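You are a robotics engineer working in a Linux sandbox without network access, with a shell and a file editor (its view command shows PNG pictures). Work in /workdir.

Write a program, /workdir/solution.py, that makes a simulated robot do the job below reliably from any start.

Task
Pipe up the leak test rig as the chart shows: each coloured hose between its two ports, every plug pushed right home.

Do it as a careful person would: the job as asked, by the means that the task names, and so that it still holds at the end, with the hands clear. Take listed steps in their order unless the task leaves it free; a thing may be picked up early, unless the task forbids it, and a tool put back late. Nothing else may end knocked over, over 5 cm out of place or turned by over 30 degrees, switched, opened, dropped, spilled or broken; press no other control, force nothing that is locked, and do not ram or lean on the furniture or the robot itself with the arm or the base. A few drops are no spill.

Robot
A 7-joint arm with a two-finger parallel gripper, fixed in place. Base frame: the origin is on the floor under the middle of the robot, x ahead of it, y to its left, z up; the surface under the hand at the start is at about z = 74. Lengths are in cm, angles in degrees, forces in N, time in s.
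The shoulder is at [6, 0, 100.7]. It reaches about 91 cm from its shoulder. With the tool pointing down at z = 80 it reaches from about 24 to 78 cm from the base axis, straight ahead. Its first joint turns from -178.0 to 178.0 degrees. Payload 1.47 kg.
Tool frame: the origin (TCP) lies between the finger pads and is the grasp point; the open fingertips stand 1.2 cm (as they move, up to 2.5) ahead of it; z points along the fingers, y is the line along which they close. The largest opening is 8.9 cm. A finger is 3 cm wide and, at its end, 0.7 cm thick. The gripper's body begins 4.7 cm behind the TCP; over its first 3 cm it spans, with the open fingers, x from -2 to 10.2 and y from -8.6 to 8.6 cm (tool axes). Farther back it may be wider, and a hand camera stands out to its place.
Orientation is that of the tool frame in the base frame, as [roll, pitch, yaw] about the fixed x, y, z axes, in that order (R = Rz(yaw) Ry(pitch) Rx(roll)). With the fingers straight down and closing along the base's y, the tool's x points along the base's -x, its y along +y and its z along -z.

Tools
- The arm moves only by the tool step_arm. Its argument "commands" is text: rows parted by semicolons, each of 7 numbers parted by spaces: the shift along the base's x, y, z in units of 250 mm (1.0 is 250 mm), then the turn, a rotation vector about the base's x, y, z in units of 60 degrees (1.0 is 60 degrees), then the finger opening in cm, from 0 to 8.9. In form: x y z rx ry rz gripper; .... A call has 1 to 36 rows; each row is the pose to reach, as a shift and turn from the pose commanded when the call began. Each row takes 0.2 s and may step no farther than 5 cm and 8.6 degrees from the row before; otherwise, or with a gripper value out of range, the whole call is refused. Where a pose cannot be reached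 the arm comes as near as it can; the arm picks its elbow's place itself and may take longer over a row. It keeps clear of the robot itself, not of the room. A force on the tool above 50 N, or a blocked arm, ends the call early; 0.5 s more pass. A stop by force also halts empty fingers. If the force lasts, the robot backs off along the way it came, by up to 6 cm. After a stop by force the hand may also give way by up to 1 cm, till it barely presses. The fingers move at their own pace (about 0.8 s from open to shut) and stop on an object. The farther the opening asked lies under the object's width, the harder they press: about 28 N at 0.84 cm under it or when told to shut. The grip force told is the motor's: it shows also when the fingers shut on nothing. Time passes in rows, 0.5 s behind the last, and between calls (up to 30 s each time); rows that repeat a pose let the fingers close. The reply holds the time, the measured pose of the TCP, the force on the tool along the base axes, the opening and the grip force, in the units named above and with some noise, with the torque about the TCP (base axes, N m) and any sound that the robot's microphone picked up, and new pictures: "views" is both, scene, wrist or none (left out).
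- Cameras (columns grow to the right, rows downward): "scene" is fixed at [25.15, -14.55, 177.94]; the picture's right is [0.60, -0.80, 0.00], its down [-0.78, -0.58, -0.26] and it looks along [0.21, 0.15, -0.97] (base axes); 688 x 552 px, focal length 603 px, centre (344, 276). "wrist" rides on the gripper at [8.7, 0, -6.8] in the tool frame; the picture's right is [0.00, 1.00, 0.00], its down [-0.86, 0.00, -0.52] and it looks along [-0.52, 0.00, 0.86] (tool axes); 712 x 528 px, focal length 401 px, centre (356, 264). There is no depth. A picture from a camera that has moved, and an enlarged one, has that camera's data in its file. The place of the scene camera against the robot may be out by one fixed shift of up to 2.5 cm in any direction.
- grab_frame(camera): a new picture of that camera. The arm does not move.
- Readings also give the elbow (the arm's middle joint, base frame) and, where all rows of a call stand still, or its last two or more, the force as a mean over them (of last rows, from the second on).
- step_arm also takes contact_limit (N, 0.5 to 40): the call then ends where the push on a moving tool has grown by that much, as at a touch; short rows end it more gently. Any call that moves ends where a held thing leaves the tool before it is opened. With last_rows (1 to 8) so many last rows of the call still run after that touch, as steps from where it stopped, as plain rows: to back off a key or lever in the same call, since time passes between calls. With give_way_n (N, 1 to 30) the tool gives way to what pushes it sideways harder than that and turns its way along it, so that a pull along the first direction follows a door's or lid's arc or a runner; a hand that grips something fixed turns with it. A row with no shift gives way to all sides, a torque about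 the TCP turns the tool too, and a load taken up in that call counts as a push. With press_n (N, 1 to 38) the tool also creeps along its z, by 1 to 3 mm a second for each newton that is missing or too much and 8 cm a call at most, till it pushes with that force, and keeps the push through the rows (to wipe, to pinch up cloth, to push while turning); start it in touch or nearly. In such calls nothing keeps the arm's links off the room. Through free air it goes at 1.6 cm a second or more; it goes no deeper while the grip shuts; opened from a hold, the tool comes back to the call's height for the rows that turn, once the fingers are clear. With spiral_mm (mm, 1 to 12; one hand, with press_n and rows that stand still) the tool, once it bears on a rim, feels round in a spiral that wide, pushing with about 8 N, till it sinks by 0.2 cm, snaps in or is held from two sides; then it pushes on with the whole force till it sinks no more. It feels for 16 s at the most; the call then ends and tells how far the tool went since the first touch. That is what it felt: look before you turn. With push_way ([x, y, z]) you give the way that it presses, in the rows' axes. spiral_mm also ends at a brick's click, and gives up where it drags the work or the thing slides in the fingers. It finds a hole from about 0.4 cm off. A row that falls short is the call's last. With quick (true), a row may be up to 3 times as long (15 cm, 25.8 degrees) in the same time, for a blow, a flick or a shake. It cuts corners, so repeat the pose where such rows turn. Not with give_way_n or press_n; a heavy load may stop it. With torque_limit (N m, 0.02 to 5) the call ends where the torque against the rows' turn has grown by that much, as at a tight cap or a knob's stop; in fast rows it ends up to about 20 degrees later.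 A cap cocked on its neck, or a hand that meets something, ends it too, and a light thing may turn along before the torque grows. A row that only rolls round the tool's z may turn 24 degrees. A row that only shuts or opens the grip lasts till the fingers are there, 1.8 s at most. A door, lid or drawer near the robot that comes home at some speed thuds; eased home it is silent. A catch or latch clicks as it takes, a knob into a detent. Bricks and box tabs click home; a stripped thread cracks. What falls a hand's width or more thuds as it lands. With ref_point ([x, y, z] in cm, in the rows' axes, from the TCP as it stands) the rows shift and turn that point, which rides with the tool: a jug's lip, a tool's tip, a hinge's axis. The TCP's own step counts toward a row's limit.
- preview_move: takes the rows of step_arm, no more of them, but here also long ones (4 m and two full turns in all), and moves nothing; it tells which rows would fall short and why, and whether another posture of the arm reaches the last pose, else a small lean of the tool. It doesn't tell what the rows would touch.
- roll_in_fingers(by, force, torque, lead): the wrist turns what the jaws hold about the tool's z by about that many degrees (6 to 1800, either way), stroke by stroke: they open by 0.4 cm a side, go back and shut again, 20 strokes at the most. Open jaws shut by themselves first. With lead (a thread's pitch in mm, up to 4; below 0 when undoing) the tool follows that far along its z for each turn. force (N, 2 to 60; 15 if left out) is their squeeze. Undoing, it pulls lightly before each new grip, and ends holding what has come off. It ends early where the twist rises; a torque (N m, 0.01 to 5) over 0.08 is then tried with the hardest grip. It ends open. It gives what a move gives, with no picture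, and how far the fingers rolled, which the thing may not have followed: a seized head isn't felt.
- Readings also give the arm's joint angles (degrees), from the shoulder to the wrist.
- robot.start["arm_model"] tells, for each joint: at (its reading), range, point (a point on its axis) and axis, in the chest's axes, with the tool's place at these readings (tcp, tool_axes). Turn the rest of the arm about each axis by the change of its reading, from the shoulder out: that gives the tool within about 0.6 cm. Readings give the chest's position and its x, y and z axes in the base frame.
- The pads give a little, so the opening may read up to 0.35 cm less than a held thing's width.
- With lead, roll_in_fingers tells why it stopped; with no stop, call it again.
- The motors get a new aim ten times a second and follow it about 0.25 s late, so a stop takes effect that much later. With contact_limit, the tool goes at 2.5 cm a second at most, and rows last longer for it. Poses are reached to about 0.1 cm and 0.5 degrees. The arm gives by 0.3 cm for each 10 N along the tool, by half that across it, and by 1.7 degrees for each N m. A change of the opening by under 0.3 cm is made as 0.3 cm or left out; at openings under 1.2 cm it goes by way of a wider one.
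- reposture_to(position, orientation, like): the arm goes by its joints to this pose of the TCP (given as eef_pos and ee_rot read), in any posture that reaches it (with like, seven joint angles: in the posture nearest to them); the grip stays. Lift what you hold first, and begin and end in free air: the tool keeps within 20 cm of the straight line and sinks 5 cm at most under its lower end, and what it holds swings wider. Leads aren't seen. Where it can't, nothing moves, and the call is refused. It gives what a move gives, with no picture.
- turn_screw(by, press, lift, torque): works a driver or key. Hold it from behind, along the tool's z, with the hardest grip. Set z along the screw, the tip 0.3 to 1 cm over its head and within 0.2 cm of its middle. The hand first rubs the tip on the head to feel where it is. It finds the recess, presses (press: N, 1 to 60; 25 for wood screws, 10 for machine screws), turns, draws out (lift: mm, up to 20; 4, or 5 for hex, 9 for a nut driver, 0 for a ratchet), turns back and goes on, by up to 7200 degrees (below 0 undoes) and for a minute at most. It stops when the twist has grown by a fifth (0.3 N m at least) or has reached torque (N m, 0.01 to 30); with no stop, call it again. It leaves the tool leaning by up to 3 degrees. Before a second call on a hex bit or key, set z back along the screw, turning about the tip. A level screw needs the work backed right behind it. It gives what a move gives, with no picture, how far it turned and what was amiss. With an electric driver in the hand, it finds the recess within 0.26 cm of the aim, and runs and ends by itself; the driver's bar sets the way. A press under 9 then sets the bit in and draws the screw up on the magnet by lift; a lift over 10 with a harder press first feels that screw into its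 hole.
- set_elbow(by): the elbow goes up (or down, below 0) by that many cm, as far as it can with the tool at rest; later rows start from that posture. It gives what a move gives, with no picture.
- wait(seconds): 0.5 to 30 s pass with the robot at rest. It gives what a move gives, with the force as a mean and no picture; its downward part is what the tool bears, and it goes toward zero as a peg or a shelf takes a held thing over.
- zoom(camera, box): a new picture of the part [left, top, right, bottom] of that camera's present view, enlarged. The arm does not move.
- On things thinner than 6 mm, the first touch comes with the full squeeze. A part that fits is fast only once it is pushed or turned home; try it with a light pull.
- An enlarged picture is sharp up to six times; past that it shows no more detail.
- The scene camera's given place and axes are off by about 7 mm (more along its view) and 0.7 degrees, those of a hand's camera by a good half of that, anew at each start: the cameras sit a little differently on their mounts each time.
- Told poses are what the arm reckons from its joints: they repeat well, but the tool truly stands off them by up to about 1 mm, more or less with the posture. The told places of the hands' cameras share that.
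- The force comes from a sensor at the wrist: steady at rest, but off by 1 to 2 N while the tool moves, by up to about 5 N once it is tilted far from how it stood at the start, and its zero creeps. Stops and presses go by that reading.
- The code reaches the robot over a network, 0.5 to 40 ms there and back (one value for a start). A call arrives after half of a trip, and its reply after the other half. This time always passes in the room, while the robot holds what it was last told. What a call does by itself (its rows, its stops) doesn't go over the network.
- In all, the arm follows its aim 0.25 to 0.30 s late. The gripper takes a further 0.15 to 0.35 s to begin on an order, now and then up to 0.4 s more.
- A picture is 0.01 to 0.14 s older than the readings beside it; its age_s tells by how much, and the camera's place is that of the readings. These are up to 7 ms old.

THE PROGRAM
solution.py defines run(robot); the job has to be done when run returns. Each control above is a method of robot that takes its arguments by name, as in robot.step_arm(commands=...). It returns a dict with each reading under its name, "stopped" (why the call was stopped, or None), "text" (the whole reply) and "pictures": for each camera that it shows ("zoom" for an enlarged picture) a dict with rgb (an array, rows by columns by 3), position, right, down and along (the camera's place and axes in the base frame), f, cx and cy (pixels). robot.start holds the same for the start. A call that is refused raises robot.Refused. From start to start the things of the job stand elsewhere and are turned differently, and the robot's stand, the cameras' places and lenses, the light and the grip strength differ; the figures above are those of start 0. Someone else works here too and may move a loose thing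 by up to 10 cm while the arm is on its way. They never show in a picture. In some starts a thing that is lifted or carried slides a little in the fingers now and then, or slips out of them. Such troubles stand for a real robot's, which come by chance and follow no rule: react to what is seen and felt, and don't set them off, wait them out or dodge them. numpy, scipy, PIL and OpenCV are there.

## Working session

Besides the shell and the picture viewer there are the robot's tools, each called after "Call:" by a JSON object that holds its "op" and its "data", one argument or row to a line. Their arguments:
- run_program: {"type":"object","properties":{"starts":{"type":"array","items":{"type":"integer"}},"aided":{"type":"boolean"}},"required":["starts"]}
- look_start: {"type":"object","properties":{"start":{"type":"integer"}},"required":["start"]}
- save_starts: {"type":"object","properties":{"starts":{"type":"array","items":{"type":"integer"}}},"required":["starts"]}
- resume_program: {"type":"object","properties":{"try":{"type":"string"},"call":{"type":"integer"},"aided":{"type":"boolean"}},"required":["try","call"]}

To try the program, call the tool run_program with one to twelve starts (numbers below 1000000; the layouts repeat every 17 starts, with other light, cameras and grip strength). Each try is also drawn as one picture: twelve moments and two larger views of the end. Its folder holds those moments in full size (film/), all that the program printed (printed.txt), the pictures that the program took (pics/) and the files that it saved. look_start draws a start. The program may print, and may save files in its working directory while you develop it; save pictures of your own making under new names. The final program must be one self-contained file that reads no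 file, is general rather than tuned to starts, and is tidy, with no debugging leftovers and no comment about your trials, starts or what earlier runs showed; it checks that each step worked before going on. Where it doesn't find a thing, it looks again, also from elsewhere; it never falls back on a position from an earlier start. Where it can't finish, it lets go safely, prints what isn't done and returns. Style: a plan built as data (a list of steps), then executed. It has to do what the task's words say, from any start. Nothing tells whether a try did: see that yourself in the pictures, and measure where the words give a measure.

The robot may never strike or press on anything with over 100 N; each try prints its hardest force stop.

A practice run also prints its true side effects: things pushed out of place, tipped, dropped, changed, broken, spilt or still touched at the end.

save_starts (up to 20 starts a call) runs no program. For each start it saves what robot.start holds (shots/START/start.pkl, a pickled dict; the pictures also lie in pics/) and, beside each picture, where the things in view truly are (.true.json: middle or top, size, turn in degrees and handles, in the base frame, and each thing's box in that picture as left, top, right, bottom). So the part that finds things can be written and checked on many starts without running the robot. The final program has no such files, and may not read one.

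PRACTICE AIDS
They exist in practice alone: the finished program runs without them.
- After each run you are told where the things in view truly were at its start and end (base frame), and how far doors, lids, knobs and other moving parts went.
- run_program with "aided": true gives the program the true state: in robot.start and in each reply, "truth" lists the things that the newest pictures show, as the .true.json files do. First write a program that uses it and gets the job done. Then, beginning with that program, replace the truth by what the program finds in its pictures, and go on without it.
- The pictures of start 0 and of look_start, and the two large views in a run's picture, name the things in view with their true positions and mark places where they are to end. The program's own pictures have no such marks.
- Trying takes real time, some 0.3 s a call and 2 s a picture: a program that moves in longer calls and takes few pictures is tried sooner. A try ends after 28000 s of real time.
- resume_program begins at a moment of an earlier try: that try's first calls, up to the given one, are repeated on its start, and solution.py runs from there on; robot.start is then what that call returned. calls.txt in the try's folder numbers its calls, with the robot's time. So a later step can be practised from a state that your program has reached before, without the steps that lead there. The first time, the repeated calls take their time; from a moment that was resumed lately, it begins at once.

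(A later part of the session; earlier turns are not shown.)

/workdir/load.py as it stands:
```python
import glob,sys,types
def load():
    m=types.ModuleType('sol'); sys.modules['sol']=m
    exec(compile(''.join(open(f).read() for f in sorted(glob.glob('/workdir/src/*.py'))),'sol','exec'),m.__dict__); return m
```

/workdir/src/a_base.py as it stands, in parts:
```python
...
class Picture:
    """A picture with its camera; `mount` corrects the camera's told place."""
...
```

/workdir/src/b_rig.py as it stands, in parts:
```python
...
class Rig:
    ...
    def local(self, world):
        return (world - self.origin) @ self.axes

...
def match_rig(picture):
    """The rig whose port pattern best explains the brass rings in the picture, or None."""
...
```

```bash
cd /workdir; cat src/b_rig.py; cat src/c_plug.py
```

```text
def brass_rings(picture):
    """Pixel centres of brass patches with a bore in the middle."""
    r, g, b = cv2.split(picture.image)
    brass = (r - b > np.clip(0.24 * r, 18, 40)) & (g - b > 0.11 * r) & (r > 0.93 * g) & (r - g < 0.4 * r)
    outlines, nesting = cv2.findContours(brass.astype(np.uint8), cv2.RETR_CCOMP, cv2.CHAIN_APPROX_NONE)
    centres = []
    for outline, (_, _, child, parent) in zip(outlines, [] if nesting is None else nesting[0]):
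        area = cv2.contourArea(outline)
        if parent >= 0 or child < 0 or area < 30 or area < 0.88 * cv2.contourArea(cv2.convexHull(outline)):
            continue
        m = cv2.moments(outline)
        centre = np.array([m["m10"], m["m01"]]) / m["m00"]
        level = picture.on_level(outline[:, 0].astype(float), NOMINAL_TABLE + 4.5)
        if 1.1 < cv2.contourArea(level[:, :2].astype(np.float32)) < 3.6 and picture.shows(level, 2).all():
            centres.append(centre)
    return np.array(centres).reshape(-1, 2)


class Rig:
    """The rig's frame: origin on the table under port B, `right` the azimuth of its u axis."""

    def __init__(self, origin, right):
        self.origin, self.right = np.array(origin, float), float(right)
        self.table = self.origin[2]
        self.axes = np.column_stack([heading(right), heading(right + 90), UP])

    def world(self, local):
        return self.origin + np.asarray(local, float) @ self.axes.T

    def local(self, world):
        return (world - self.origin) @ self.axes

    def port(self, name):
        return self.world(PORTS[name])


def match_rig(picture):
    """The rig whose port pattern best explains the brass rings in the picture, or None."""
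    seen = picture.on_level(brass_rings(picture), NOMINAL_TABLE + 4.5)[:, :2] @ [1, 1j]
    model = np.array([u + 1j * v for u, v, _ in PORTS.values()])
    best, best_score = None, 0.0
    for a, b in itertools.combinations(seen, 2):
        for i, j in itertools.permutations(range(len(model)), 2):
            span = model[j] - model[i]
            if abs(span) < 8 or abs(abs(b - a) / abs(span) - 1) > 0.06:
                continue
            spin = (b - a) / span
            gaps = np.abs((a + (model - model[i]) * spin)[:, None] - seen).min(axis=1)
            hits = gaps < 0.6
            score = hits.sum() - gaps[hits].mean()
            if hits.sum() >= 6 and hits[:5].any() and hits[5:].sum() >= 2 and score > best_score:
                origin = a - model[i] * spin
                best, best_score = Rig([origin.real, origin.imag, NOMINAL_TABLE], np.angle(spin, deg=True)), score
    return best


def calibrate(rig, pictures):
    """Fits the rig's place and the camera's mounting to the ports in several pictures."""
    model = np.array(list(PORTS.values()))
    sightings = []
    for picture in pictures:
        picture.set_mount(np.zeros(6))
        rings = brass_rings(picture)
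        gaps = np.linalg.norm(picture.on_level(rings, rig.table + 4.5)[:, None, :2] - rig.world(model)[:, :2], axis=2)
        near = gaps.min(axis=1) < 2.0
        if near.sum() >= 3:
            sightings.append((picture, model[gaps.argmin(axis=1)[near]], rings[near]))
    if len(sightings) < 3:
        raise Trouble("too few ports seen")

    def misfit(x):
        trial, errors = Rig(x[6:9], x[9]), []
        for picture, ports, rings in sightings:
            picture.set_mount(x[:6])
            points = trial.world(ports)
            depth = (points - picture.position) @ picture.axes[:, 2:]
            errors.append(((picture.project(points) - rings) * depth / picture.f).ravel() / 0.06)
        return np.concatenate(errors + [x[:3] / 0.4, x[3:6] / 0.008])

    fit = least_squares(misfit, np.r_[np.zeros(6), rig.origin, rig.right], loss="soft_l1", x_scale="jac")
    if np.median(np.abs(fit.fun)) > 2:
        raise Trouble("the ports do not fit the rig's pattern")
    for picture in pictures:
        picture.set_mount(fit.x[:6])
    return Rig(fit.x[6:9], fit.x[9]), fit.x[:6]


class Plug:
    def __init__(self, colour, middle, axis, score=0.0):
        self.colour, self.middle, self.axis, self.score = colour, np.array(middle, float), unit(axis), score

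    def at(self, along):
        return self.middle + along * self.axis


def probes(alongs, acrosses, body, brass):
    """Points beside a plug's axis, with the weight of its own colour and of brass there."""
    n = len(alongs) * len(acrosses)
    return [(s, t, body / n, brass / n) for s in alongs for t in acrosses]


LIKENESS = np.array(
    probes([-1.3, -0.8, -0.3, 0.2, 0.6], [-0.52, 0, 0.52], 0.56, 0) + probes([-2.0, -2.8, -3.4], [0], 0.16, 0)
    + probes([-1.1, -0.3, 0.5], [-1.05, 1.05], -0.3, 0) + probes([-2.5, -3.1], [-0.75, 0.75], -0.16, 0)
    + probes([1.5, 1.8, 2.1], [0], 0, 0.28) + probes([1.55, 2.0], [-0.62, 0.62], -0.2, -0.1)
    + probes([2.9, 3.3], [0], -0.06, -0.14))


def likeness(picture, colour, middles, axes):
    """How much the picture looks like a plug at each of these poses, up to 1."""
    across = np.cross(axes, middles - picture.position)
    across /= np.linalg.norm(across, axis=-1, keepdims=True) + 1e-9
    points = middles[..., None, :] + LIKENESS[:, :1] * axes[..., None, :] + LIKENESS[:, 1:2] * across[..., None, :]
    pixels = picture.project(points)
    return (sample(picture.share(colour), pixels) @ LIKENESS[:, 2]
            + sample(picture.share("brass"), pixels) @ LIKENESS[:, 3])


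def thick_spots(picture, colour, z):
    """Pixels amid patches of this colour that are about as wide as a plug."""
    mask = cv2.morphologyEx((picture.share(colour) > 0.5).astype(np.uint8), cv2.MORPH_CLOSE, np.ones((3, 3)))
    radius = cv2.GaussianBlur(cv2.distanceTransform(mask, cv2.DIST_L2, 5), (0, 0), 1.2)
    rows, columns = np.nonzero((radius > 2) & (radius >= cv2.dilate(radius, np.ones((5, 5))) - 0.3))
    pixels = np.column_stack([columns, rows]).astype(float)
    scale = picture.f / ((picture.on_level(pixels, z) - picture.position) @ picture.axes[:, 2])
    size = radius[rows, columns] / scale
    near_brass = cv2.distanceTransform((picture.share("brass") < 0.5).astype(np.uint8), cv2.DIST_L2, 3)
    good = (size > 0.4) & (size < 1.5) & (near_brass[rows, columns] / scale < 3.5)
    spots = []
    for i in sorted(np.flatnonzero(good), key=lambda i: abs(size[i] - 0.75)):
        if len(spots) < 40 and all(np.linalg.norm(pixels[i] - other) > 0.6 * scale[i] for other in spots):
            spots.append(pixels[i])
    return spots


def outline(picture, middle, axis):
    """Points on a plug's outline as the camera sees it, their outward normals, and which are brass."""
    sight = unit(middle - picture.position)
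    across = unit(np.cross(axis, sight))
    ahead = unit(axis - (axis @ sight) * sight)
    depth = np.cross(axis, across)
    rows = []
    for side in (-across, across):
        rows += [(s * axis + BODY_RADIUS * side, side, False) for s in np.linspace(SHOULDER + 0.2, FACE - 0.3, 6)]
        rows += [(-1.7 * axis + 0.62 * side, unit(side - 0.65 * ahead), False), (-2.2 * axis + 0.455 * side, side, False)]
        rim = [FACE * axis + 0.5 * side + k * 0.41 * depth for k in (-1, 1)]
        rows += [(max(rim, key=lambda p: unit(middle + p - picture.position) @ ahead), ahead, False)] * 2
        rows += [(s * axis + STEM_RADIUS * side, side, True) for s in (1.35, 1.6)]
    for normal in (ahead, unit(ahead + 0.7 * across), unit(ahead - 0.7 * across)):
        rows.append(((TIP - STEM_RADIUS) * axis + STEM_RADIUS * normal, normal, True))
    points, normals, brass = map(np.array, zip(*rows))
    return middle + points, normals, brass


def find_edges(picture, plug, reach):
    """Near each outline point, the pixel where the plug's colour ends; and its normal and weight."""
    points, normals, brass = outline(picture, plug.middle, plug.axis)
    offsets = np.linspace(-reach, reach, 25)
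    pixels = picture.project(points[:, None] + offsets[:, None] * normals[:, None])
    profile = np.where(brass[:, None], sample(picture.contrast("brass"), pixels, 5.0),
                       sample(picture.contrast(plug.colour), pixels, 5.0))
    drop = -ndimage.gaussian_filter1d(profile, 1.2, axis=1, order=1, mode="nearest")
    drop = np.maximum(drop * np.exp(-0.5 * (offsets / reach) ** 2), 0)
    peak = np.where(drop > 0.6 * drop.max(axis=1, keepdims=True), drop, 0) + 1e-9
    shift = peak @ offsets / peak.sum(axis=1)
    edges = picture.project(points + shift[:, None] * normals)
    way = pixels[:, -1] - pixels[:, 0]
    way /= np.linalg.norm(way, axis=1, keepdims=True) + 1e-9
    fall = profile[:, :8].max(axis=1) - profile[:, -8:].min(axis=1)
    return edges, way, ramp(fall, 0.4, 2.0) * picture.shows(points, 4)


def fit_plug(guess, pictures, stiffness, frame=np.eye(3), reaches=(0.4, 0.25, 0.16)):
    """Fits a plug's outline to the pictures; `stiffness` holds its middle and axis to the guess along `frame`."""
    def moved(x):
        return Plug(guess.colour, guess.middle + frame @ x[:3], guess.axis + frame @ x[3:])

    def misfit(x, found):
        trial, errors = moved(x), [x * stiffness, [10 * guess.axis @ frame @ x[3:]]]
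        for picture, (edges, way, weight) in zip(pictures, found):
            points = outline(picture, trial.middle, trial.axis)[0]
            scale = picture.f / np.linalg.norm(trial.middle - picture.position)
            gap = np.sum((picture.project(points) - edges) * way, axis=1) / (0.5 + 0.012 * scale)
            errors.append(weight * np.sign(gap) * np.sqrt(2 * np.log1p(gap ** 2 / 2)))
        return np.concatenate(errors)

    x = np.zeros(6)
    for reach in reaches:
        found = [find_edges(picture, moved(x), reach) for picture in pictures]
        x = least_squares(misfit, x, args=(found,), max_nfev=8, x_scale=0.1).x
    plug = moved(x)
    plug.score = float(np.mean([likeness(p, plug.colour, plug.middle, plug.axis) for p in pictures]))
    return plug


AXES = np.array([np.cos(np.radians(dip)) * heading(side) - np.sin(np.radians(dip)) * UP
                 for dip, gap in ((0, 12), (22, 15), (-22, 20), (45, 20), (68, 36), (88, 360))
                 for side in range(0, 360, gap)])


def find_plugs(pictures, colour, table, least=0.55):
    """Loose plugs of this colour, likeliest first; one picture finds only those that lie flat on the table."""
    heights = np.array([0.75, 1.3, 2.0, 2.8, 3.6, 4.4, 5.2, 6.1, 7.0, 8.0, 9.2, -0.3, -1.5, -3.0, -4.5, -6.0])
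    heights, axes = (heights, AXES) if len(pictures) > 1 else (heights[:1], AXES[AXES[:, 2] == 0])
    guesses = []
    for picture in pictures:
        for pixel in thick_spots(picture, colour, table + 1.5):
            spots = np.array([picture.on_level(pixel, table + h) for h in heights])
            votes = sum(sample(other.share(colour), other.project(spots)) > 0.5 for other in pictures)
            spots = spots[votes >= min(2, len(pictures))]
            if not len(spots):
                continue
            middles = spots[:, None, None] + np.array([-0.1, 0.35, 0.8])[:, None, None] * axes
            scores = np.sort([likeness(other, colour, middles, np.broadcast_to(axes, middles.shape))
                              for other in pictures], axis=0)[-2:].mean(axis=0)
            scores -= 0.04 * np.abs(axes[:, 2])
            best = np.unravel_index(scores.argmax(), scores.shape)
            guesses.append(Plug(colour, middles[best], axes[best[2]], scores[best]))
    stiffness = np.array([1, 1, 1, 2, 2, 2] if len(pictures) > 1 else [1, 1, 50, 2, 2, 100], float)
    plugs, tried = [], []
    for guess in sorted(guesses, key=lambda g: -g.score):
        if guess.score < least - 0.12 or len(tried) >= 6 or any(np.linalg.norm(guess.at(-0.3) - p.at(-0.3)) < 1.3 for p in tried):
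            continue
        scores = [likeness(p, colour, guess.middle, guess.axis) for p in pictures]
        plug = fit_plug(guess, [p for p, s in zip(pictures, scores) if s >= min(0.45, sorted(scores)[-2:][0])], stiffness)
        if plug.score > least and all(np.linalg.norm(plug.at(-0.3) - p.at(-0.3)) > 1.2 for p in plugs):
            plugs.append(plug)
        tried.append(plug)
    return sorted(plugs, key=lambda p: -p.score)
```

```bash
cd /workdir; cat dev.py; cat sheet.py; cat t3.py; cat solution.py
```

```text
import numpy as np, pickle, time
from scipy.spatial.transform import Rotation as Rot
Z=np.array([0,0,1.])
def unit(v): v=np.asarray(v,float); return v/np.linalg.norm(v)
def pose_of(r): return np.array(r['eef_pos'],float), Rot.from_euler('xyz',r['ee_rot'],degrees=True).as_matrix()
def hdir(deg): return np.array([np.cos(np.radians(deg)),np.sin(np.radians(deg)),0.])
def frame(x_az,tilt=0.):
    """tool x points (horizontally) toward azimuth x_az; tilt>0 swings tool z toward that azimuth (camera rises)"""
    h=hdir(x_az); a=np.radians(tilt)
    z=-Z*np.cos(a)+h*np.sin(a); x=Z*np.sin(a)+h*np.cos(a)
    return np.column_stack([x,np.cross(z,x),z])
class Watchdog(BaseException): pass
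class Guard:
    def __init__(s,robot,calls=400,secs=500):
        s._r=robot; s._n=calls; s._t=time.time()+secs; s.start=robot.start; s.Refused=robot.Refused
    def __getattr__(s,k):
        f=getattr(s._r,k)
        def g(*a,**kw):
            s._n-=1
            if s._n<0 or time.time()>s._t: raise Watchdog('watchdog')
            return f(*a,**kw)
        return g
class Arm:
    def __init__(s,robot):
        robot=Guard(robot)
        s.robot=robot; s.r=robot.start; s.grip=min(8.9,s.r['opening']); s.log=[]
    @property
    def p(s): return pose_of(s.r)[0]
    @property
    def R(s): return pose_of(s.r)[1]
    def rows(s,p,R,grip,step=4.5,turn=8.):
        d=np.asarray(p,float)-s.p; w=Rot.from_matrix(R@s.R.T).as_rotvec(degrees=True)
        n=int(max(1,np.ceil(np.linalg.norm(d)/step),np.ceil(np.linalg.norm(w)/turn)))
        return [np.r_[d*k/n/25,w*k/n/60,grip] for k in range(1,n+1)]
    def send(s,rows,**kw):
        txt='; '.join(' '.join(f'{v:.5f}' for v in r) for r in rows)
        s.r=s.robot.step_arm(commands=txt,**kw); return s.r
    def go(s,p=None,R=None,grip=None,step=4.5,turn=8.,hold=0,**kw):
        p=s.p if p is None else np.asarray(p,float); R=s.R if R is None else R
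        if grip is not None: s.grip=grip
        for _ in range(3):
            rows=s.rows(p,R,s.grip,step,turn); rows+= [rows[-1]]*hold
            s.send(rows[:36],**kw)
            if len(rows)<=36 or s.r['stopped']: break
        e=np.linalg.norm(s.p-p); ea=np.degrees(Rot.from_matrix(R@s.R.T).magnitude())
        if e>3 or ea>10: s.save(); say(s,'FAR'); raise Watchdog('far off')
        if s.r['stopped'] or e>0.3 or ea>1.5: print('  go: off',round(e,2),round(ea,1),s.r['stopped'],s.r['joint angles'])
        return s.r
    def fingers(s,g,n=1):
        s.grip=g; return s.send([np.r_[0,0,0,0,0,0,g]]*n)
    def keep(s,tag,r,key):
        pic=dict(r['pictures'][key]); pic['tag']=tag; pic['p'],pic['R']=pose_of(s.r); pic['opening']=s.r['opening']; pic['q']=s.r['joint angles']
        pic['truth']=r.get('truth'); s.log.append(pic); return pic
    def pic(s,cam,tag=''): return s.keep(tag,s.robot.grab_frame(camera=cam),cam)
    def zoom(s,cam,box,tag=''): return s.keep(tag,s.robot.zoom(camera=cam,box=[int(round(b)) for b in box]),'zoom')
    def zoom_at(s,cam,ref,X,k,tag=''):
        u,v=project(ref,X); h,w=ref['rgb'].shape[:2]
        u=np.clip(u,w/2/k,w-w/2/k); v=np.clip(v,h/2/k,h-h/2/k)
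        return s.zoom(cam,[u-w/2/k,v-h/2/k,u+w/2/k,v+h/2/k],tag)
    def save(s,name='log.pkl'): pickle.dump(s.log,open(name,'wb'))
def project(c,X):
    d=np.asarray(X,float)-c['position']
    z=d@c['along']; return np.stack([c['cx']+c['f']*(d@c['right'])/z,c['cy']+c['f']*(d@c['down'])/z],-1)
def ray(c,uv):
    uv=np.asarray(uv,float); return np.asarray(c['along'])+((uv[...,0:1]-c['cx'])*np.asarray(c['right'])+(uv[...,1:2]-c['cy'])*np.asarray(c['down']))/c['f']
def on_plane(c,uv,z):
    d=ray(c,uv); return c['position']+d*((z-c['position'][2])/d[...,2:3])
CAM=np.array([8.7,0,-6.8]); LOOK=unit([-0.52,0,0.86])
def view_pose(X,az,dist,tilt=31.):
    R=frame(az,tilt); return np.asarray(X,float)-R@(LOOK*dist+CAM),R
class Kin:
    def __init__(s,start):
        m=start['arm_model']; s.at=np.array(m['at']); s.lim=np.array(m['range']); s.pt=np.array(m['point'])
        s.ax=np.array([unit(a) for a in m['axis']]); s.tcp=np.array(m['tcp']); s.R0=Rot.from_matrix(np.array(m['tool_axes']).T).as_matrix()
        s.o=np.array(start['chest position'])
    def fk(s,q):
        R=np.eye(3); t=np.zeros(3); P=[];A=[]
        for d,p,a in zip(np.radians(q-s.at),s.pt,s.ax):
            P.append(R@p+t+s.o); A.append(R@a)
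            K=np.array([[0,-a[2],a[1]],[a[2],0,-a[0]],[-a[1],a[0],0]]); E=np.eye(3)+np.sin(d)*K+(1-np.cos(d))*K@K
            t=t+R@(p-E@p); R=R@E
        return R@s.tcp+t+s.o,R@s.R0,np.array(P),np.array(A)
    def ik(s,p,R,q0,margin=6,n=60):
        q=np.array(q0,float)
        for i in range(n):
            x,Rq,P,A=s.fk(q)
            e=np.r_[p-x,20*Rot.from_matrix(R@Rq.T).as_rotvec()]
            J=np.vstack([np.cross(A,x-P).T,20*A.T]); Jp=J.T@np.linalg.inv(J@J.T+1.0*np.eye(6))
            pull=np.zeros(7); pull[2]=-0.3*np.radians(q[2])*(i<n-15)
            dq=np.degrees(Jp@e+pull-Jp@(J@pull)); dq*=min(1,20/max(1e-9,np.abs(dq).max()))
            q=np.clip(q+dq,s.lim[:,0]+margin,s.lim[:,1]-margin)
            if np.abs(dq).max()<0.02: break
        return q,np.linalg.norm(e)
    def best(s,p,R):
        az=np.degrees(np.arctan2(p[1],p[0]-6)); out=[]
        for q5,q6 in ((0,70),(0,-30),(80,60),(-80,60)):
          for q7 in (-110,0,110):
            q,e=s.ik(p,R,[az,10,0,100,q5,q6,q7])
            if e<0.2: out.append((abs(q[2])+0.3*abs(q[4])+0.2*abs(q[6]),q))
        return min(out,key=lambda o:o[0])[1] if out else None
def euler(R): return Rot.from_matrix(R).as_euler('xyz',degrees=True).tolist()
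def repost(a,K,p,R):
    q=K.best(np.asarray(p,float),R); a.r=a.robot.reposture_to(position=list(map(float,p)),orientation=euler(R),like=q.tolist())
    say(a,'repost'); return a.r
def plugs(r,col): return [t for t in r['truth'] if t['name']==col+' hose plug']
def pdir(t): return hdir(t['yaw']-90)
RIG=dict(IN=(-10,0,0),A=(-5,0,0),B=(0,0,0),C=(5,0,0),D=(10,0,0),AIR=(-14.8,-8.8,-.4),SHUT=(-8.8,-9.8,-.4),OPEN=(-1.8,-9.8,-.4),FILL=(10.5,-9.8,-.4),SENSE=(15,-9.8,-.4))
def port6(n):
    u,v,w=RIG[n]; az=-90.1
    return np.array([50.40,-7.28,78.72])+u*hdir(az)+v*hdir(az+90)+w*Z
G=np.array([-0.95,0,1.85])
def say(a,tag=''):
    r=a.r; extra={k:v for k,v in r.items() if k not in ('stopped','text','clock','eef_pos','ee_rot','wrist_force','moment','opening','grip_force','joint angles','elbow','chest position','chest axes','pictures','truth',"joints allow a turn about the tool's z of",'mean force')}
    print(tag,r['clock'],r['eef_pos'],r['ee_rot'],'F',r['wrist_force'],'op',r['opening'],r['grip_force'],'q',np.round(r['joint angles']).astype(int).tolist(),r['stopped'] or '',extra or '')
def tr(r,col):
    for t in r.get('truth') or []:
        if t['name'].startswith(col): print('   ',t['name'],t['centre'],t.get('yaw'),t.get('tilt'),t.get('top_z',''))
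import sys,pickle,cv2,numpy as np
def sheet(ims,out,cols=4,w=500):
    T=[]
    for im,tag in ims:
        h=int(w*0.78); s=min(w/im.shape[1],h/im.shape[0]); x=cv2.resize(im,None,fx=s,fy=s,interpolation=cv2.INTER_AREA)
        t=np.zeros((h,w,3),np.uint8); t[:x.shape[0],:x.shape[1]]=x[:h,:w]; cv2.putText(t,str(tag),(5,20),0,0.6,(0,255,255),2); T.append(t)
    while len(T)%cols: T.append(np.zeros_like(T[0]))
    cv2.imwrite(out,np.vstack([np.hstack(T[i:i+cols]) for i in range(0,len(T),cols)]))
if __name__=='__main__':
    L=pickle.load(open(sys.argv[1]+'/log.pkl','rb')); idx=eval(sys.argv[2]) if len(sys.argv)>2 and sys.argv[2]!='all' else range(len(L))
    cols=int(sys.argv[3]) if len(sys.argv)>3 else 4; w=int(sys.argv[4]) if len(sys.argv)>4 else 450
    sheet([(L[i]['rgb'][...,::-1].copy(),f"{i} {L[i]['tag']}") for i in idx],'my/sheet.png',cols,w)
from load import load; S=load()
import pickle,numpy as np,time,cv2,json,glob
for s in (0,2,4,8,10,13,14,15):
    L=pickle.load(open(f'runs/009_start{s}/log.pkl','rb')); P=[S.Picture(d) for d in L if d['tag'][0]=='c']
    rig=[r for r in map(S.match_rig,P) if r][0]; rig,m=S.calibrate(rig,P)
    print(s,[len(S.brass_rings(p)) for p in P],np.round(rig.origin,2))
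    T={(t['name'],tuple(t['centre'])):t for d in L for t in d['truth']}
    Q={d['tag']:S.Picture(d,m) for d in L}
    for col in ('blue','green','yellow','red','white'):
        z='l' if col in('blue','green','yellow') else 'r'
        pics=[Q[k] for k in (z+'1',z+'2','c1') if k in Q]; t=time.time()
        out=S.find_plugs(pics,col,rig.table); t=time.time()-t
        tt=[x for x in T.values() if x['name']==col+' hose plug']; txt=''
        for p in out:
            b=min(tt,key=lambda x:np.linalg.norm(x['centre']-p.middle)); e=p.middle-b['centre']
            txt+=f" [{p.score:.2f} e{np.round(e,1)} yaw{S.wrap(S.azimuth(p.axis)-b['yaw']+90):.0f} dip{-np.degrees(np.arcsin(p.axis[2])):.0f}/{90-b['tilt']}]"
        print('  ',col[0],len(pics),f'{t:.1f}s',txt)
import sys,time,pickle
sys.path.insert(0,'/workdir')
from load import load; S=load()
import numpy as np
from dev import Guard
def run(robot):
    t0=time.time(); robot=Guard(robot,80,300); arm=S.Arm(robot); log=[]
    def shot(tag):
        r=robot.grab_frame(camera='wrist'); log.append(dict(r['pictures']['wrist'],tag=tag,truth=r.get('truth'),p=arm.p,R=arm.R,q=arm.q,opening=arm.opening)); return S.Picture(r['pictures']['wrist'])
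    def look(X,side,tilt,dist,tag):
        for k in range(6):
            p,R=S.viewpoint(X,side,tilt+5*k,dist)
            if arm.kin.posture(p,R) is not None: break
        else: print('unreach',tag); return None
        arm.swing(p,R); return shot(tag)
    rig=S.match_rig(S.Picture(robot.start['pictures']['wrist']))
    if rig is None:
        for az in (30,-10):
            rig=S.match_rig(look(np.array([6,0,74.])+52*S.heading(az),az,31,50,'search'))
            if rig: break
    b=rig.right+90; W=rig.world
    pics=[look(W([0,-5,4.5]),b,31,45,'c1'),look(W([-4,-5,4.5]),b+80,0,30,'c2'),look(W([-5,-6,4.5]),b+60,45,24,'c3'),look(W([5,-6,4.5]),b-60,45,24,'c4'),look(W([4,-5,4.5]),b-80,0,30,'c5')]
    rig,arm.mount=S.calibrate(rig,[p for p in pics if p]); print('rig',np.round(rig.origin,2),round(rig.right,2),np.round(arm.mount[:3],2),np.round(np.degrees(arm.mount[3:]),2),arm.reading['clock'])
    W=rig.world
    look(W([32,-10,0]),b-30,31,42,'r1'); look(W([32,-10,0]),b-30,55,38,'r2')
    look(W([-38,-10,0]),b+30,31,42,'l1'); look(W([-38,-10,0]),b+30,55,38,'l2')
    arm.jaws=1.5; look(W([0,-3,0]),b,31,28,'f0'); arm.set_jaws(1.5); shot('f')
    pickle.dump(log,open('log.pkl','wb')); print(time.strftime('%X',time.gmtime(t0)),time.time()-t0)
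```

View /workdir/start0/pics/000_scene.png

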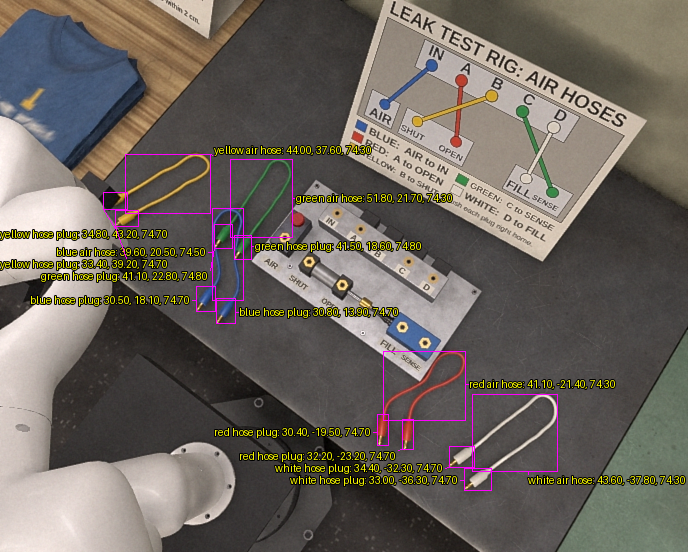

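```bash
cd /workdir; python3 sheet.py runs/007_start6 all 4 480; cat runs/007_start6/printed.txt | cut -c1-260 | head -70; cat runs/007_start6/calls.txt | cut -c1-150 | head -80
```

```text
repost 7.1 [29.2, 20.73, 96.62] [-179.9, -59.9, 177.7] F [0.3, 0.3, 0.3] op 8.87 0.0 q [20, 13, 3, 112, 23, 111, -157]  
 8.6 [29.11, 20.74, 80.52] [180.0, -60.2, 178.1] F [0.7, 0.0, 0.7] op 3.04 0.0 q [22, 30, 2, 116, 22, 91, -165]  
 10.1 [29.2, 20.76, 76.67] [179.9, -60.2, 178.1] F [0.1, 0.2, 0.4] op 3.04 0.1 q [22, 36, 3, 115, 21, 86, -166]  
 11.7 [29.2, 20.76, 76.68] [179.9, -60.1, 178.1] F [0.0, 0.1, 0.6] op 1.48 28.3 q [22, 36, 3, 115, 21, 86, -166]  
 14.3 [29.2, 20.68, 104.57] [179.9, -59.8, 178.1] F [0.3, 0.3, -0.5] op 1.48 27.5 q [19, 9, 4, 104, 24, 122, -153]  
repost 19.4 [38.63, -0.21, 107.73] [-180.0, 30.1, -90.1] F [0.2, 0.4, -0.7] op 1.48 28.1 q [-22, -25, 1, 126, 28, 91, 66]  
 21.2 [38.63, -0.17, 97.7] [-180.0, 30.1, -90.0] F [-0.2, 0.1, -0.3] op 1.48 27.8 q [-22, -22, 2, 140, 30, 76, 59]  
 22.8 [40.58, -0.17, 88.59] [-180.0, 29.8, -89.8] F [-0.1, 0.4, -0.5] op 1.48 27.2 q [-20, -11, 3, 145, 34, 60, 52]  
 24.9 [40.59, -0.32, 83.27] [-179.9, 29.8, -89.9] F [-0.1, 0.4, -0.2] op 1.48 27.3 q [-19, -3, 4, 147, 38, 52, 46]  
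0 26.5 [40.66, -0.21, 82.71] [179.8, 30.1, -90.1] F [0.1, 0.4, -0.2] op 1.48 27.9 q [-19, -2, 4, 147, 38, 51, 46]  
-0.4 28.1 [40.67, -0.26, 82.45] [-180.0, 30.0, -90.1] F [0.8, -1.5, 2.6] op 1.48 27.7 q [-19, -2, 4, 147, 39, 51, 46]  
-0.8 29.6 [40.66, -0.23, 81.9] [-179.8, 30.1, -89.9] F [0.4, -1.6, 3.9] op 1.48 27.9 q [-19, -1, 4, 147, 40, 50, 45]  
  go: off 0.34 0.3 None [-18.9, -0.6, 3.6, 146.9, 39.7, 49.8, 44.2]
-1.2 31.1 [40.66, -0.24, 81.83] [-179.8, 30.3, -89.9] F [-0.8, -1.9, 10.9] op 1.48 28.0 q [-19, -1, 4, 147, 40, 50, 44]  
-1.5 32.9 [40.7, -0.27, 81.21] [-179.9, 29.9, -89.8] F [1.0, -1.7, 11.4] op 1.48 27.9 q [-19, 0, 4, 147, 40, 49, 44]  {'heard': 'snap'}
  go: off 0.31 0.6 None [-18.7, 0.2, 3.7, 147.2, 40.6, 48.4, 43.6]
-1.8 34.2 [40.67, -0.29, 81.19] [-179.6, 30.1, -90.3] F [-0.2, -2.0, 17.5] op 1.48 28.0 q [-19, 0, 4, 147, 41, 48, 44]  
  go: off 0.38 0.3 None [-18.7, 0.9, 3.7, 146.9, 40.5, 48.4, 43.2]
-2.1 35.9 [40.72, -0.26, 80.96] [-179.8, 30.2, -89.9] F [-2.6, -2.8, 25.6] op 1.48 28.2 q [-19, 1, 4, 147, 40, 48, 43]  
 37.9 [40.71, -0.27, 80.97] [-179.8, 30.2, -89.9] F [0.0, 0.3, -0.1] op 2.96 0.1 q [-19, 1, 4, 147, 40, 48, 43]  
  go: off 1.24 1.0 None [-22.8, -0.5, -0.9, 142.6, 32.5, 56.2, 43.1]
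    yellow air hose [36.1, 7.6, 80.6] None None 84.6
    yellow hose plug [30.6, -2.5, 74.9] -29.0 77 
    yellow hose plug [40.7, 1.6, 79.2] 0.0 1 
93.5941390991211
1 7.1 s reposture_to
2 8.6 s step_arm
3 10.1 s step_arm
4 10.2 s zoom
5 11.7 s step_arm
6 11.7 s grab_frame
7 14.3 s step_arm
8 19.4 s reposture_to
9 19.5 s grab_frame
10 21.2 s step_arm
11 21.2 s grab_frame
12 22.8 s step_arm
13 22.8 s grab_frame
14 24.9 s step_arm
15 24.9 s zoom
16 24.9 s grab_frame
17 25.0 s zoom
18 26.5 s step_arm
19 28.1 s step_arm
20 29.6 s step_arm
21 31.1 s step_arm
22 32.9 s step_arm
23 34.2 s step_arm
24 35.9 s step_arm
25 35.9 s zoom
26 36.0 s zoom
27 37.9 s step_arm
28 39.5 s step_arm
29 42.0 s step_arm
30 42.0 s grab_frame
31 42.0 s zoom
32 43.6 s step_arm
33 43.6 s grab_frame
```

View /workdir/my/sheet.png

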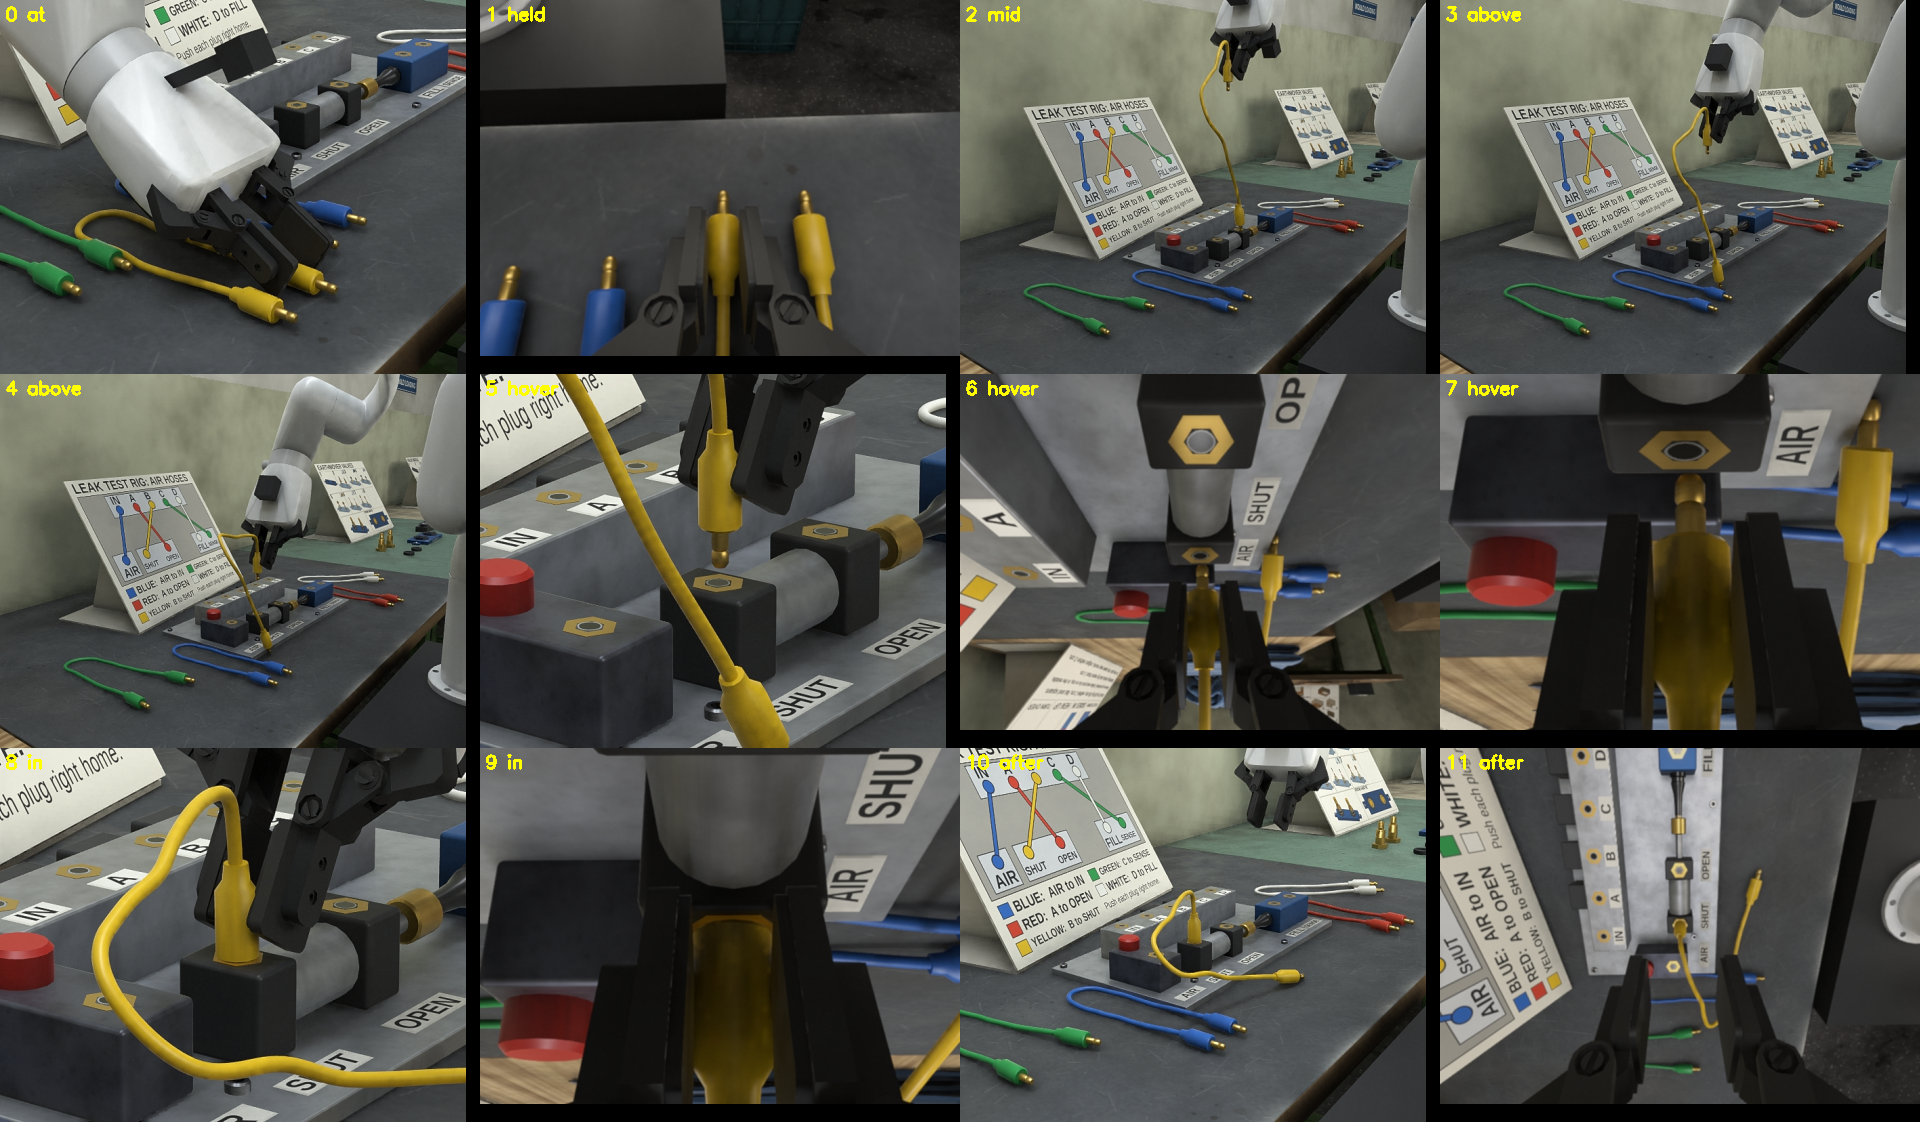

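```bash
cd /workdir; python3 - <<'E'
import json,glob,pickle
d=json.load(open(glob.glob('shots/3/pics/*scene*.true.json')[0])); 
print(type(d), (list(d.keys()) if isinstance(d,dict) else len(d)))
L=d if isinstance(d,list) else d.get('things') or list(d.values())[0]
for t in L[:30]: print(t)
E
ls my | head -50; cat t2.py | head -40
```

```text
<class 'dict'> ['time_s', 'things']
{'name': 'blue air hose', 'centre': [30.0, 63.3, 74.3], 'corners': [[33.9, 69.4, 74.3], [22.7, 58.7, 74.7], [25.7, 55.8, 74.7], [36.2, 67.3, 74.3]], 'top_z': 74.7, 'box': [153, 371, 262, 414]}
{'name': 'blue hose plug', 'centre': [21.2, 57.2, 74.7], 'size': [1.5, 1.5, 4.8], 'yaw': -44.0, 'tilt': 90, 'foot_top_z': [74.0, 75.5], 'box': [233, 408, 269, 428]}
{'name': 'blue hose plug', 'centre': [24.2, 54.2, 74.7], 'size': [1.5, 1.5, 4.8], 'yaw': -44.0, 'tilt': 90, 'foot_top_z': [74.0, 75.5], 'box': [261, 396, 297, 415]}
{'name': 'red air hose', 'centre': [58.9, 25.2, 74.3], 'corners': [[60.9, 31.5, 74.3], [52.7, 19.0, 74.7], [56.5, 17.3, 74.7], [64.1, 30.1, 74.3]], 'top_z': 74.7, 'box': [416, 304, 511, 323]}
{'name': 'red hose plug', 'centre': [51.8, 17.0, 74.7], 'size': [1.5, 1.5, 4.8], 'yaw': -23.0, 'tilt': 90, 'foot_top_z': [74.0, 75.5], 'box': [508, 317, 541, 329]}
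{'name': 'red hose plug', 'centre': [55.6, 15.3, 74.7], 'size': [1.5, 1.5, 4.8], 'yaw': -23.0, 'tilt': 90, 'foot_top_z': [74.0, 75.5], 'box': [510, 310, 542, 321]}
{'name': 'yellow air hose', 'centre': [15.0, 61.9, 74.7], 'corners': [[7.3, 58.8, 74.7], [9.5, 55.2, 74.7], [21.3, 64.1, 74.8], [18.3, 67.7, 75.4]], 'top_z': 75.4, 'box': [141, 417, 266, 489]}
{'name': 'yellow hose plug', 'centre': [5.5, 57.6, 74.7], 'size': [1.5, 1.5, 4.8], 'yaw': -59.0, 'tilt': 90, 'foot_top_z': [74.0, 75.5], 'box': [221, 484, 255, 517]}
{'name': 'yellow hose plug', 'centre': [7.7, 54.0, 74.7], 'size': [1.5, 1.5, 4.8], 'yaw': -59.0, 'tilt': 90, 'foot_top_z': [74.0, 75.5], 'box': [264, 469, 298, 500]}
{'name': 'green air hose', 'centre': [21.8, 73.1, 74.3], 'corners': [[22.9, 80.2, 74.3], [16.2, 66.5, 74.7], [20.0, 64.7, 74.7], [25.8, 78.6, 74.3]], 'top_z': 74.7, 'box': [30, 407, 174, 446]}
{'name': 'green hose plug', 'centre': [15.3, 64.6, 74.7], 'size': [1.5, 1.5, 4.8], 'yaw': -26.0, 'tilt': 90, 'foot_top_z': [74.0, 75.5], 'box': [149, 438, 194, 457]}
{'name': 'green hose plug', 'centre': [19.0, 62.7, 74.7], 'size': [1.5, 1.5, 4.8], 'yaw': -26.0, 'tilt': 90, 'foot_top_z': [74.0, 75.5], 'box': [173, 420, 217, 439]}
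{'name': 'white air hose', 'centre': [62.5, 10.6, 74.3], 'corners': [[66.1, 16.7, 74.3], [54.9, 6.4, 74.7], [57.8, 3.4, 74.7], [68.3, 14.3, 74.3]], 'top_z': 74.7, 'box': [495, 296, 591, 317]}
{'name': 'white hose plug', 'centre': [53.3, 4.9, 74.7], 'size': [1.5, 1.5, 4.8], 'yaw': -47.0, 'tilt': 90, 'foot_top_z': [74.0, 75.5], 'box': [580, 312, 611, 324]}
{'name': 'white hose plug', 'centre': [56.2, 1.9, 74.7], 'size': [1.5, 1.5, 4.8], 'yaw': -47.0, 'tilt': 90, 'foot_top_z': [74.0, 75.5], 'box': [591, 307, 622, 319]}
cal6.pkl
s1.png
scenes0.png
scenes1.png
scenes2.png
sheet.png
wrists.png
from load import load; S=load()
import pickle,numpy as np,time,cv2,json,glob
from sheet import sheet
def rd(f):
    d=json.load(open(f[:-4]+'.json')); d['rgb']=cv2.imread(f)[...,::-1].copy(); return d
ims=[]
def mark(d,tag):
    p=S.Picture(d); im=d['rgb'][...,::-1].copy(); rr=S.brass_rings(p)
    for u,v in rr: cv2.circle(im,(int(u),int(v)),12,(255,0,255),1)
    ims.append((im,f'{tag} {len(rr)}'))
for f in sorted(glob.glob('runs/009_start3/pics/*wrist.png'))[1:]: mark(rd(f),'3')
L=pickle.load(open('runs/009_start14/log.pkl','rb'))
for d in L: mark(d,d['tag'])
sheet(ims,'my/sheet.png',4,480)
for s in (0,2,4,8,10,13,14,15):
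    L=pickle.load(open(f'runs/009_start{s}/log.pkl','rb')); P=[S.Picture(d) for d in L if d['tag'][0]=='c']
    print(s,[len(S.brass_rings(p)) for p in P],end=' ')
    rig=[r for r in map(S.match_rig,P) if r][0]; rig,m=S.calibrate(rig,P)
    T={(t['name'],tuple(t['centre'])):t for d in L for t in d['truth']}
    for t in T.values():
        if 'chart' in t['name']: print('chart',np.round(rig.local(np.array(t['centre'])),1),round(t['yaw']-rig.right),'base',np.round(rig.local(np.array([6,0,74])),1))
    print('   ',' '.join(t['name'][0]+str(np.round(rig.local(np.array(t['centre']))[:2]).astype(int)) for t in T.values() if 'plug' in t['name']))
```

```bash
cd /workdir; cat > t4.py <<'E'
from load import load; S=load()
import pickle,numpy as np,json,glob,cv2
out={}
for s in range(34):
    st=pickle.load(open(f'shots/{s}/start.pkl','rb'))
    T={}
    for f in glob.glob(f'shots/{s}/pics/*.true.json'):
        for t in json.load(open(f))['things']: T[(t['name'],tuple(t['centre']))]=t
    rig=S.match_rig(S.Picture(st['pictures']['wrist'])) or S.match_rig(S.Picture(st['pictures']['scene']))
    out[s]=(rig and (rig.origin,rig.right),list(T.values()))
    if rig:
        ch=[t for t in T.values() if 'chart' in t['name']]
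        print(s,s%17,np.round(rig.origin[:2],1),round(rig.right),'base',np.round(rig.local(np.array([0,0,74]))[:2]),[(np.round(rig.local(np.array(t['centre']))),round(t['yaw']-rig.right)) for t in ch], len([t for t in T.values() if 'hose plug' in t['name']]))
    else: print(s,None)
pickle.dump(out,open('my/layouts.pkl','wb'))
E
python3 t4.py
```

```text
0 None
1 1 [ 55.5 -11.9] -90 base [-12. -56.] [] 10
2 2 [54.7 44.6] -45 base [ -7. -70.] [] 10
3 None
4 4 [48.6 38. ] -44 base [ -9. -61.] [] 10
5 5 [50.8 41.1] -45 base [ -7. -65.] [(array([-9., 22., 13.]), 7)] 10
6 6 [50.  -7.3] -90 base [ -8. -50.] [(array([-1., 21., 13.]), 10)] 10
7 7 [55.6  3. ] -90 base [  3. -56.] [] 10
8 8 [48.4 44.7] -45 base [ -3. -66.] [(array([-13.,  16.,  13.]), 4)] 10
9 9 [55.9 43.4] -45 base [ -9. -70.] [] 10
10 10 [44.6 41.2] -45 base [ -2. -61.] [(array([-6., 21., 13.]), -7)] 10
11 11 [40.5 44.5] -46 base [  3. -60.] [(array([10., 22., 13.]), -7)] 10
12 12 [55.1 45.4] -46 base [ -6. -71.] [] 10
13 13 [47.8 44.9] -45 base [ -2. -66.] [] 10
14 None
15 15 [53.1 39.1] -44 base [-11. -65.] [] 10
16 16 [55.1 44.7] -46 base [ -6. -71.] [] 10
17 0 [56.1 -2.4] -90 base [ -2. -56.] [] 10
18 1 [ 56.  -12.4] -90 base [-13. -56.] [] 10
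19 2 [53.5 45.5] -45 base [ -6. -70.] [] 10
20 3 [48.5 44.8] -44 base [ -4. -66.] [] 10
21 4 [48.2 37.8] -44 base [ -8. -61.] [(array([-7., 19., 13.]), -3)] 10
22 5 [51.5 42. ] -46 base [ -5. -66.] [] 9
23 6 [51.3 -7.4] -91 base [ -7. -51.] [] 10
24 7 [55.9  2.6] -91 base [  3. -56.] [(array([ 4., 21., 13.]), 5)] 10
25 8 [47.7 44.1] -46 base [ -2. -65.] [] 10
26 9 [55.3 45.3] -45 base [ -7. -71.] [] 10
27 10 [44.7 40.3] -46 base [ -2. -60.] [] 10
28 None
29 12 [54.8 45.1] -45 base [ -7. -71.] [] 10
30 13 [48.6 44.9] -46 base [ -2. -66.] [] 10
31 14 [51.6 34. ] -45 base [-13. -60.] [] 10
32 15 [55.  37.7] -45 base [-12. -66.] [] 10
33 16 [55.3 44.4] -45 base [ -7. -71.] [] 10
```

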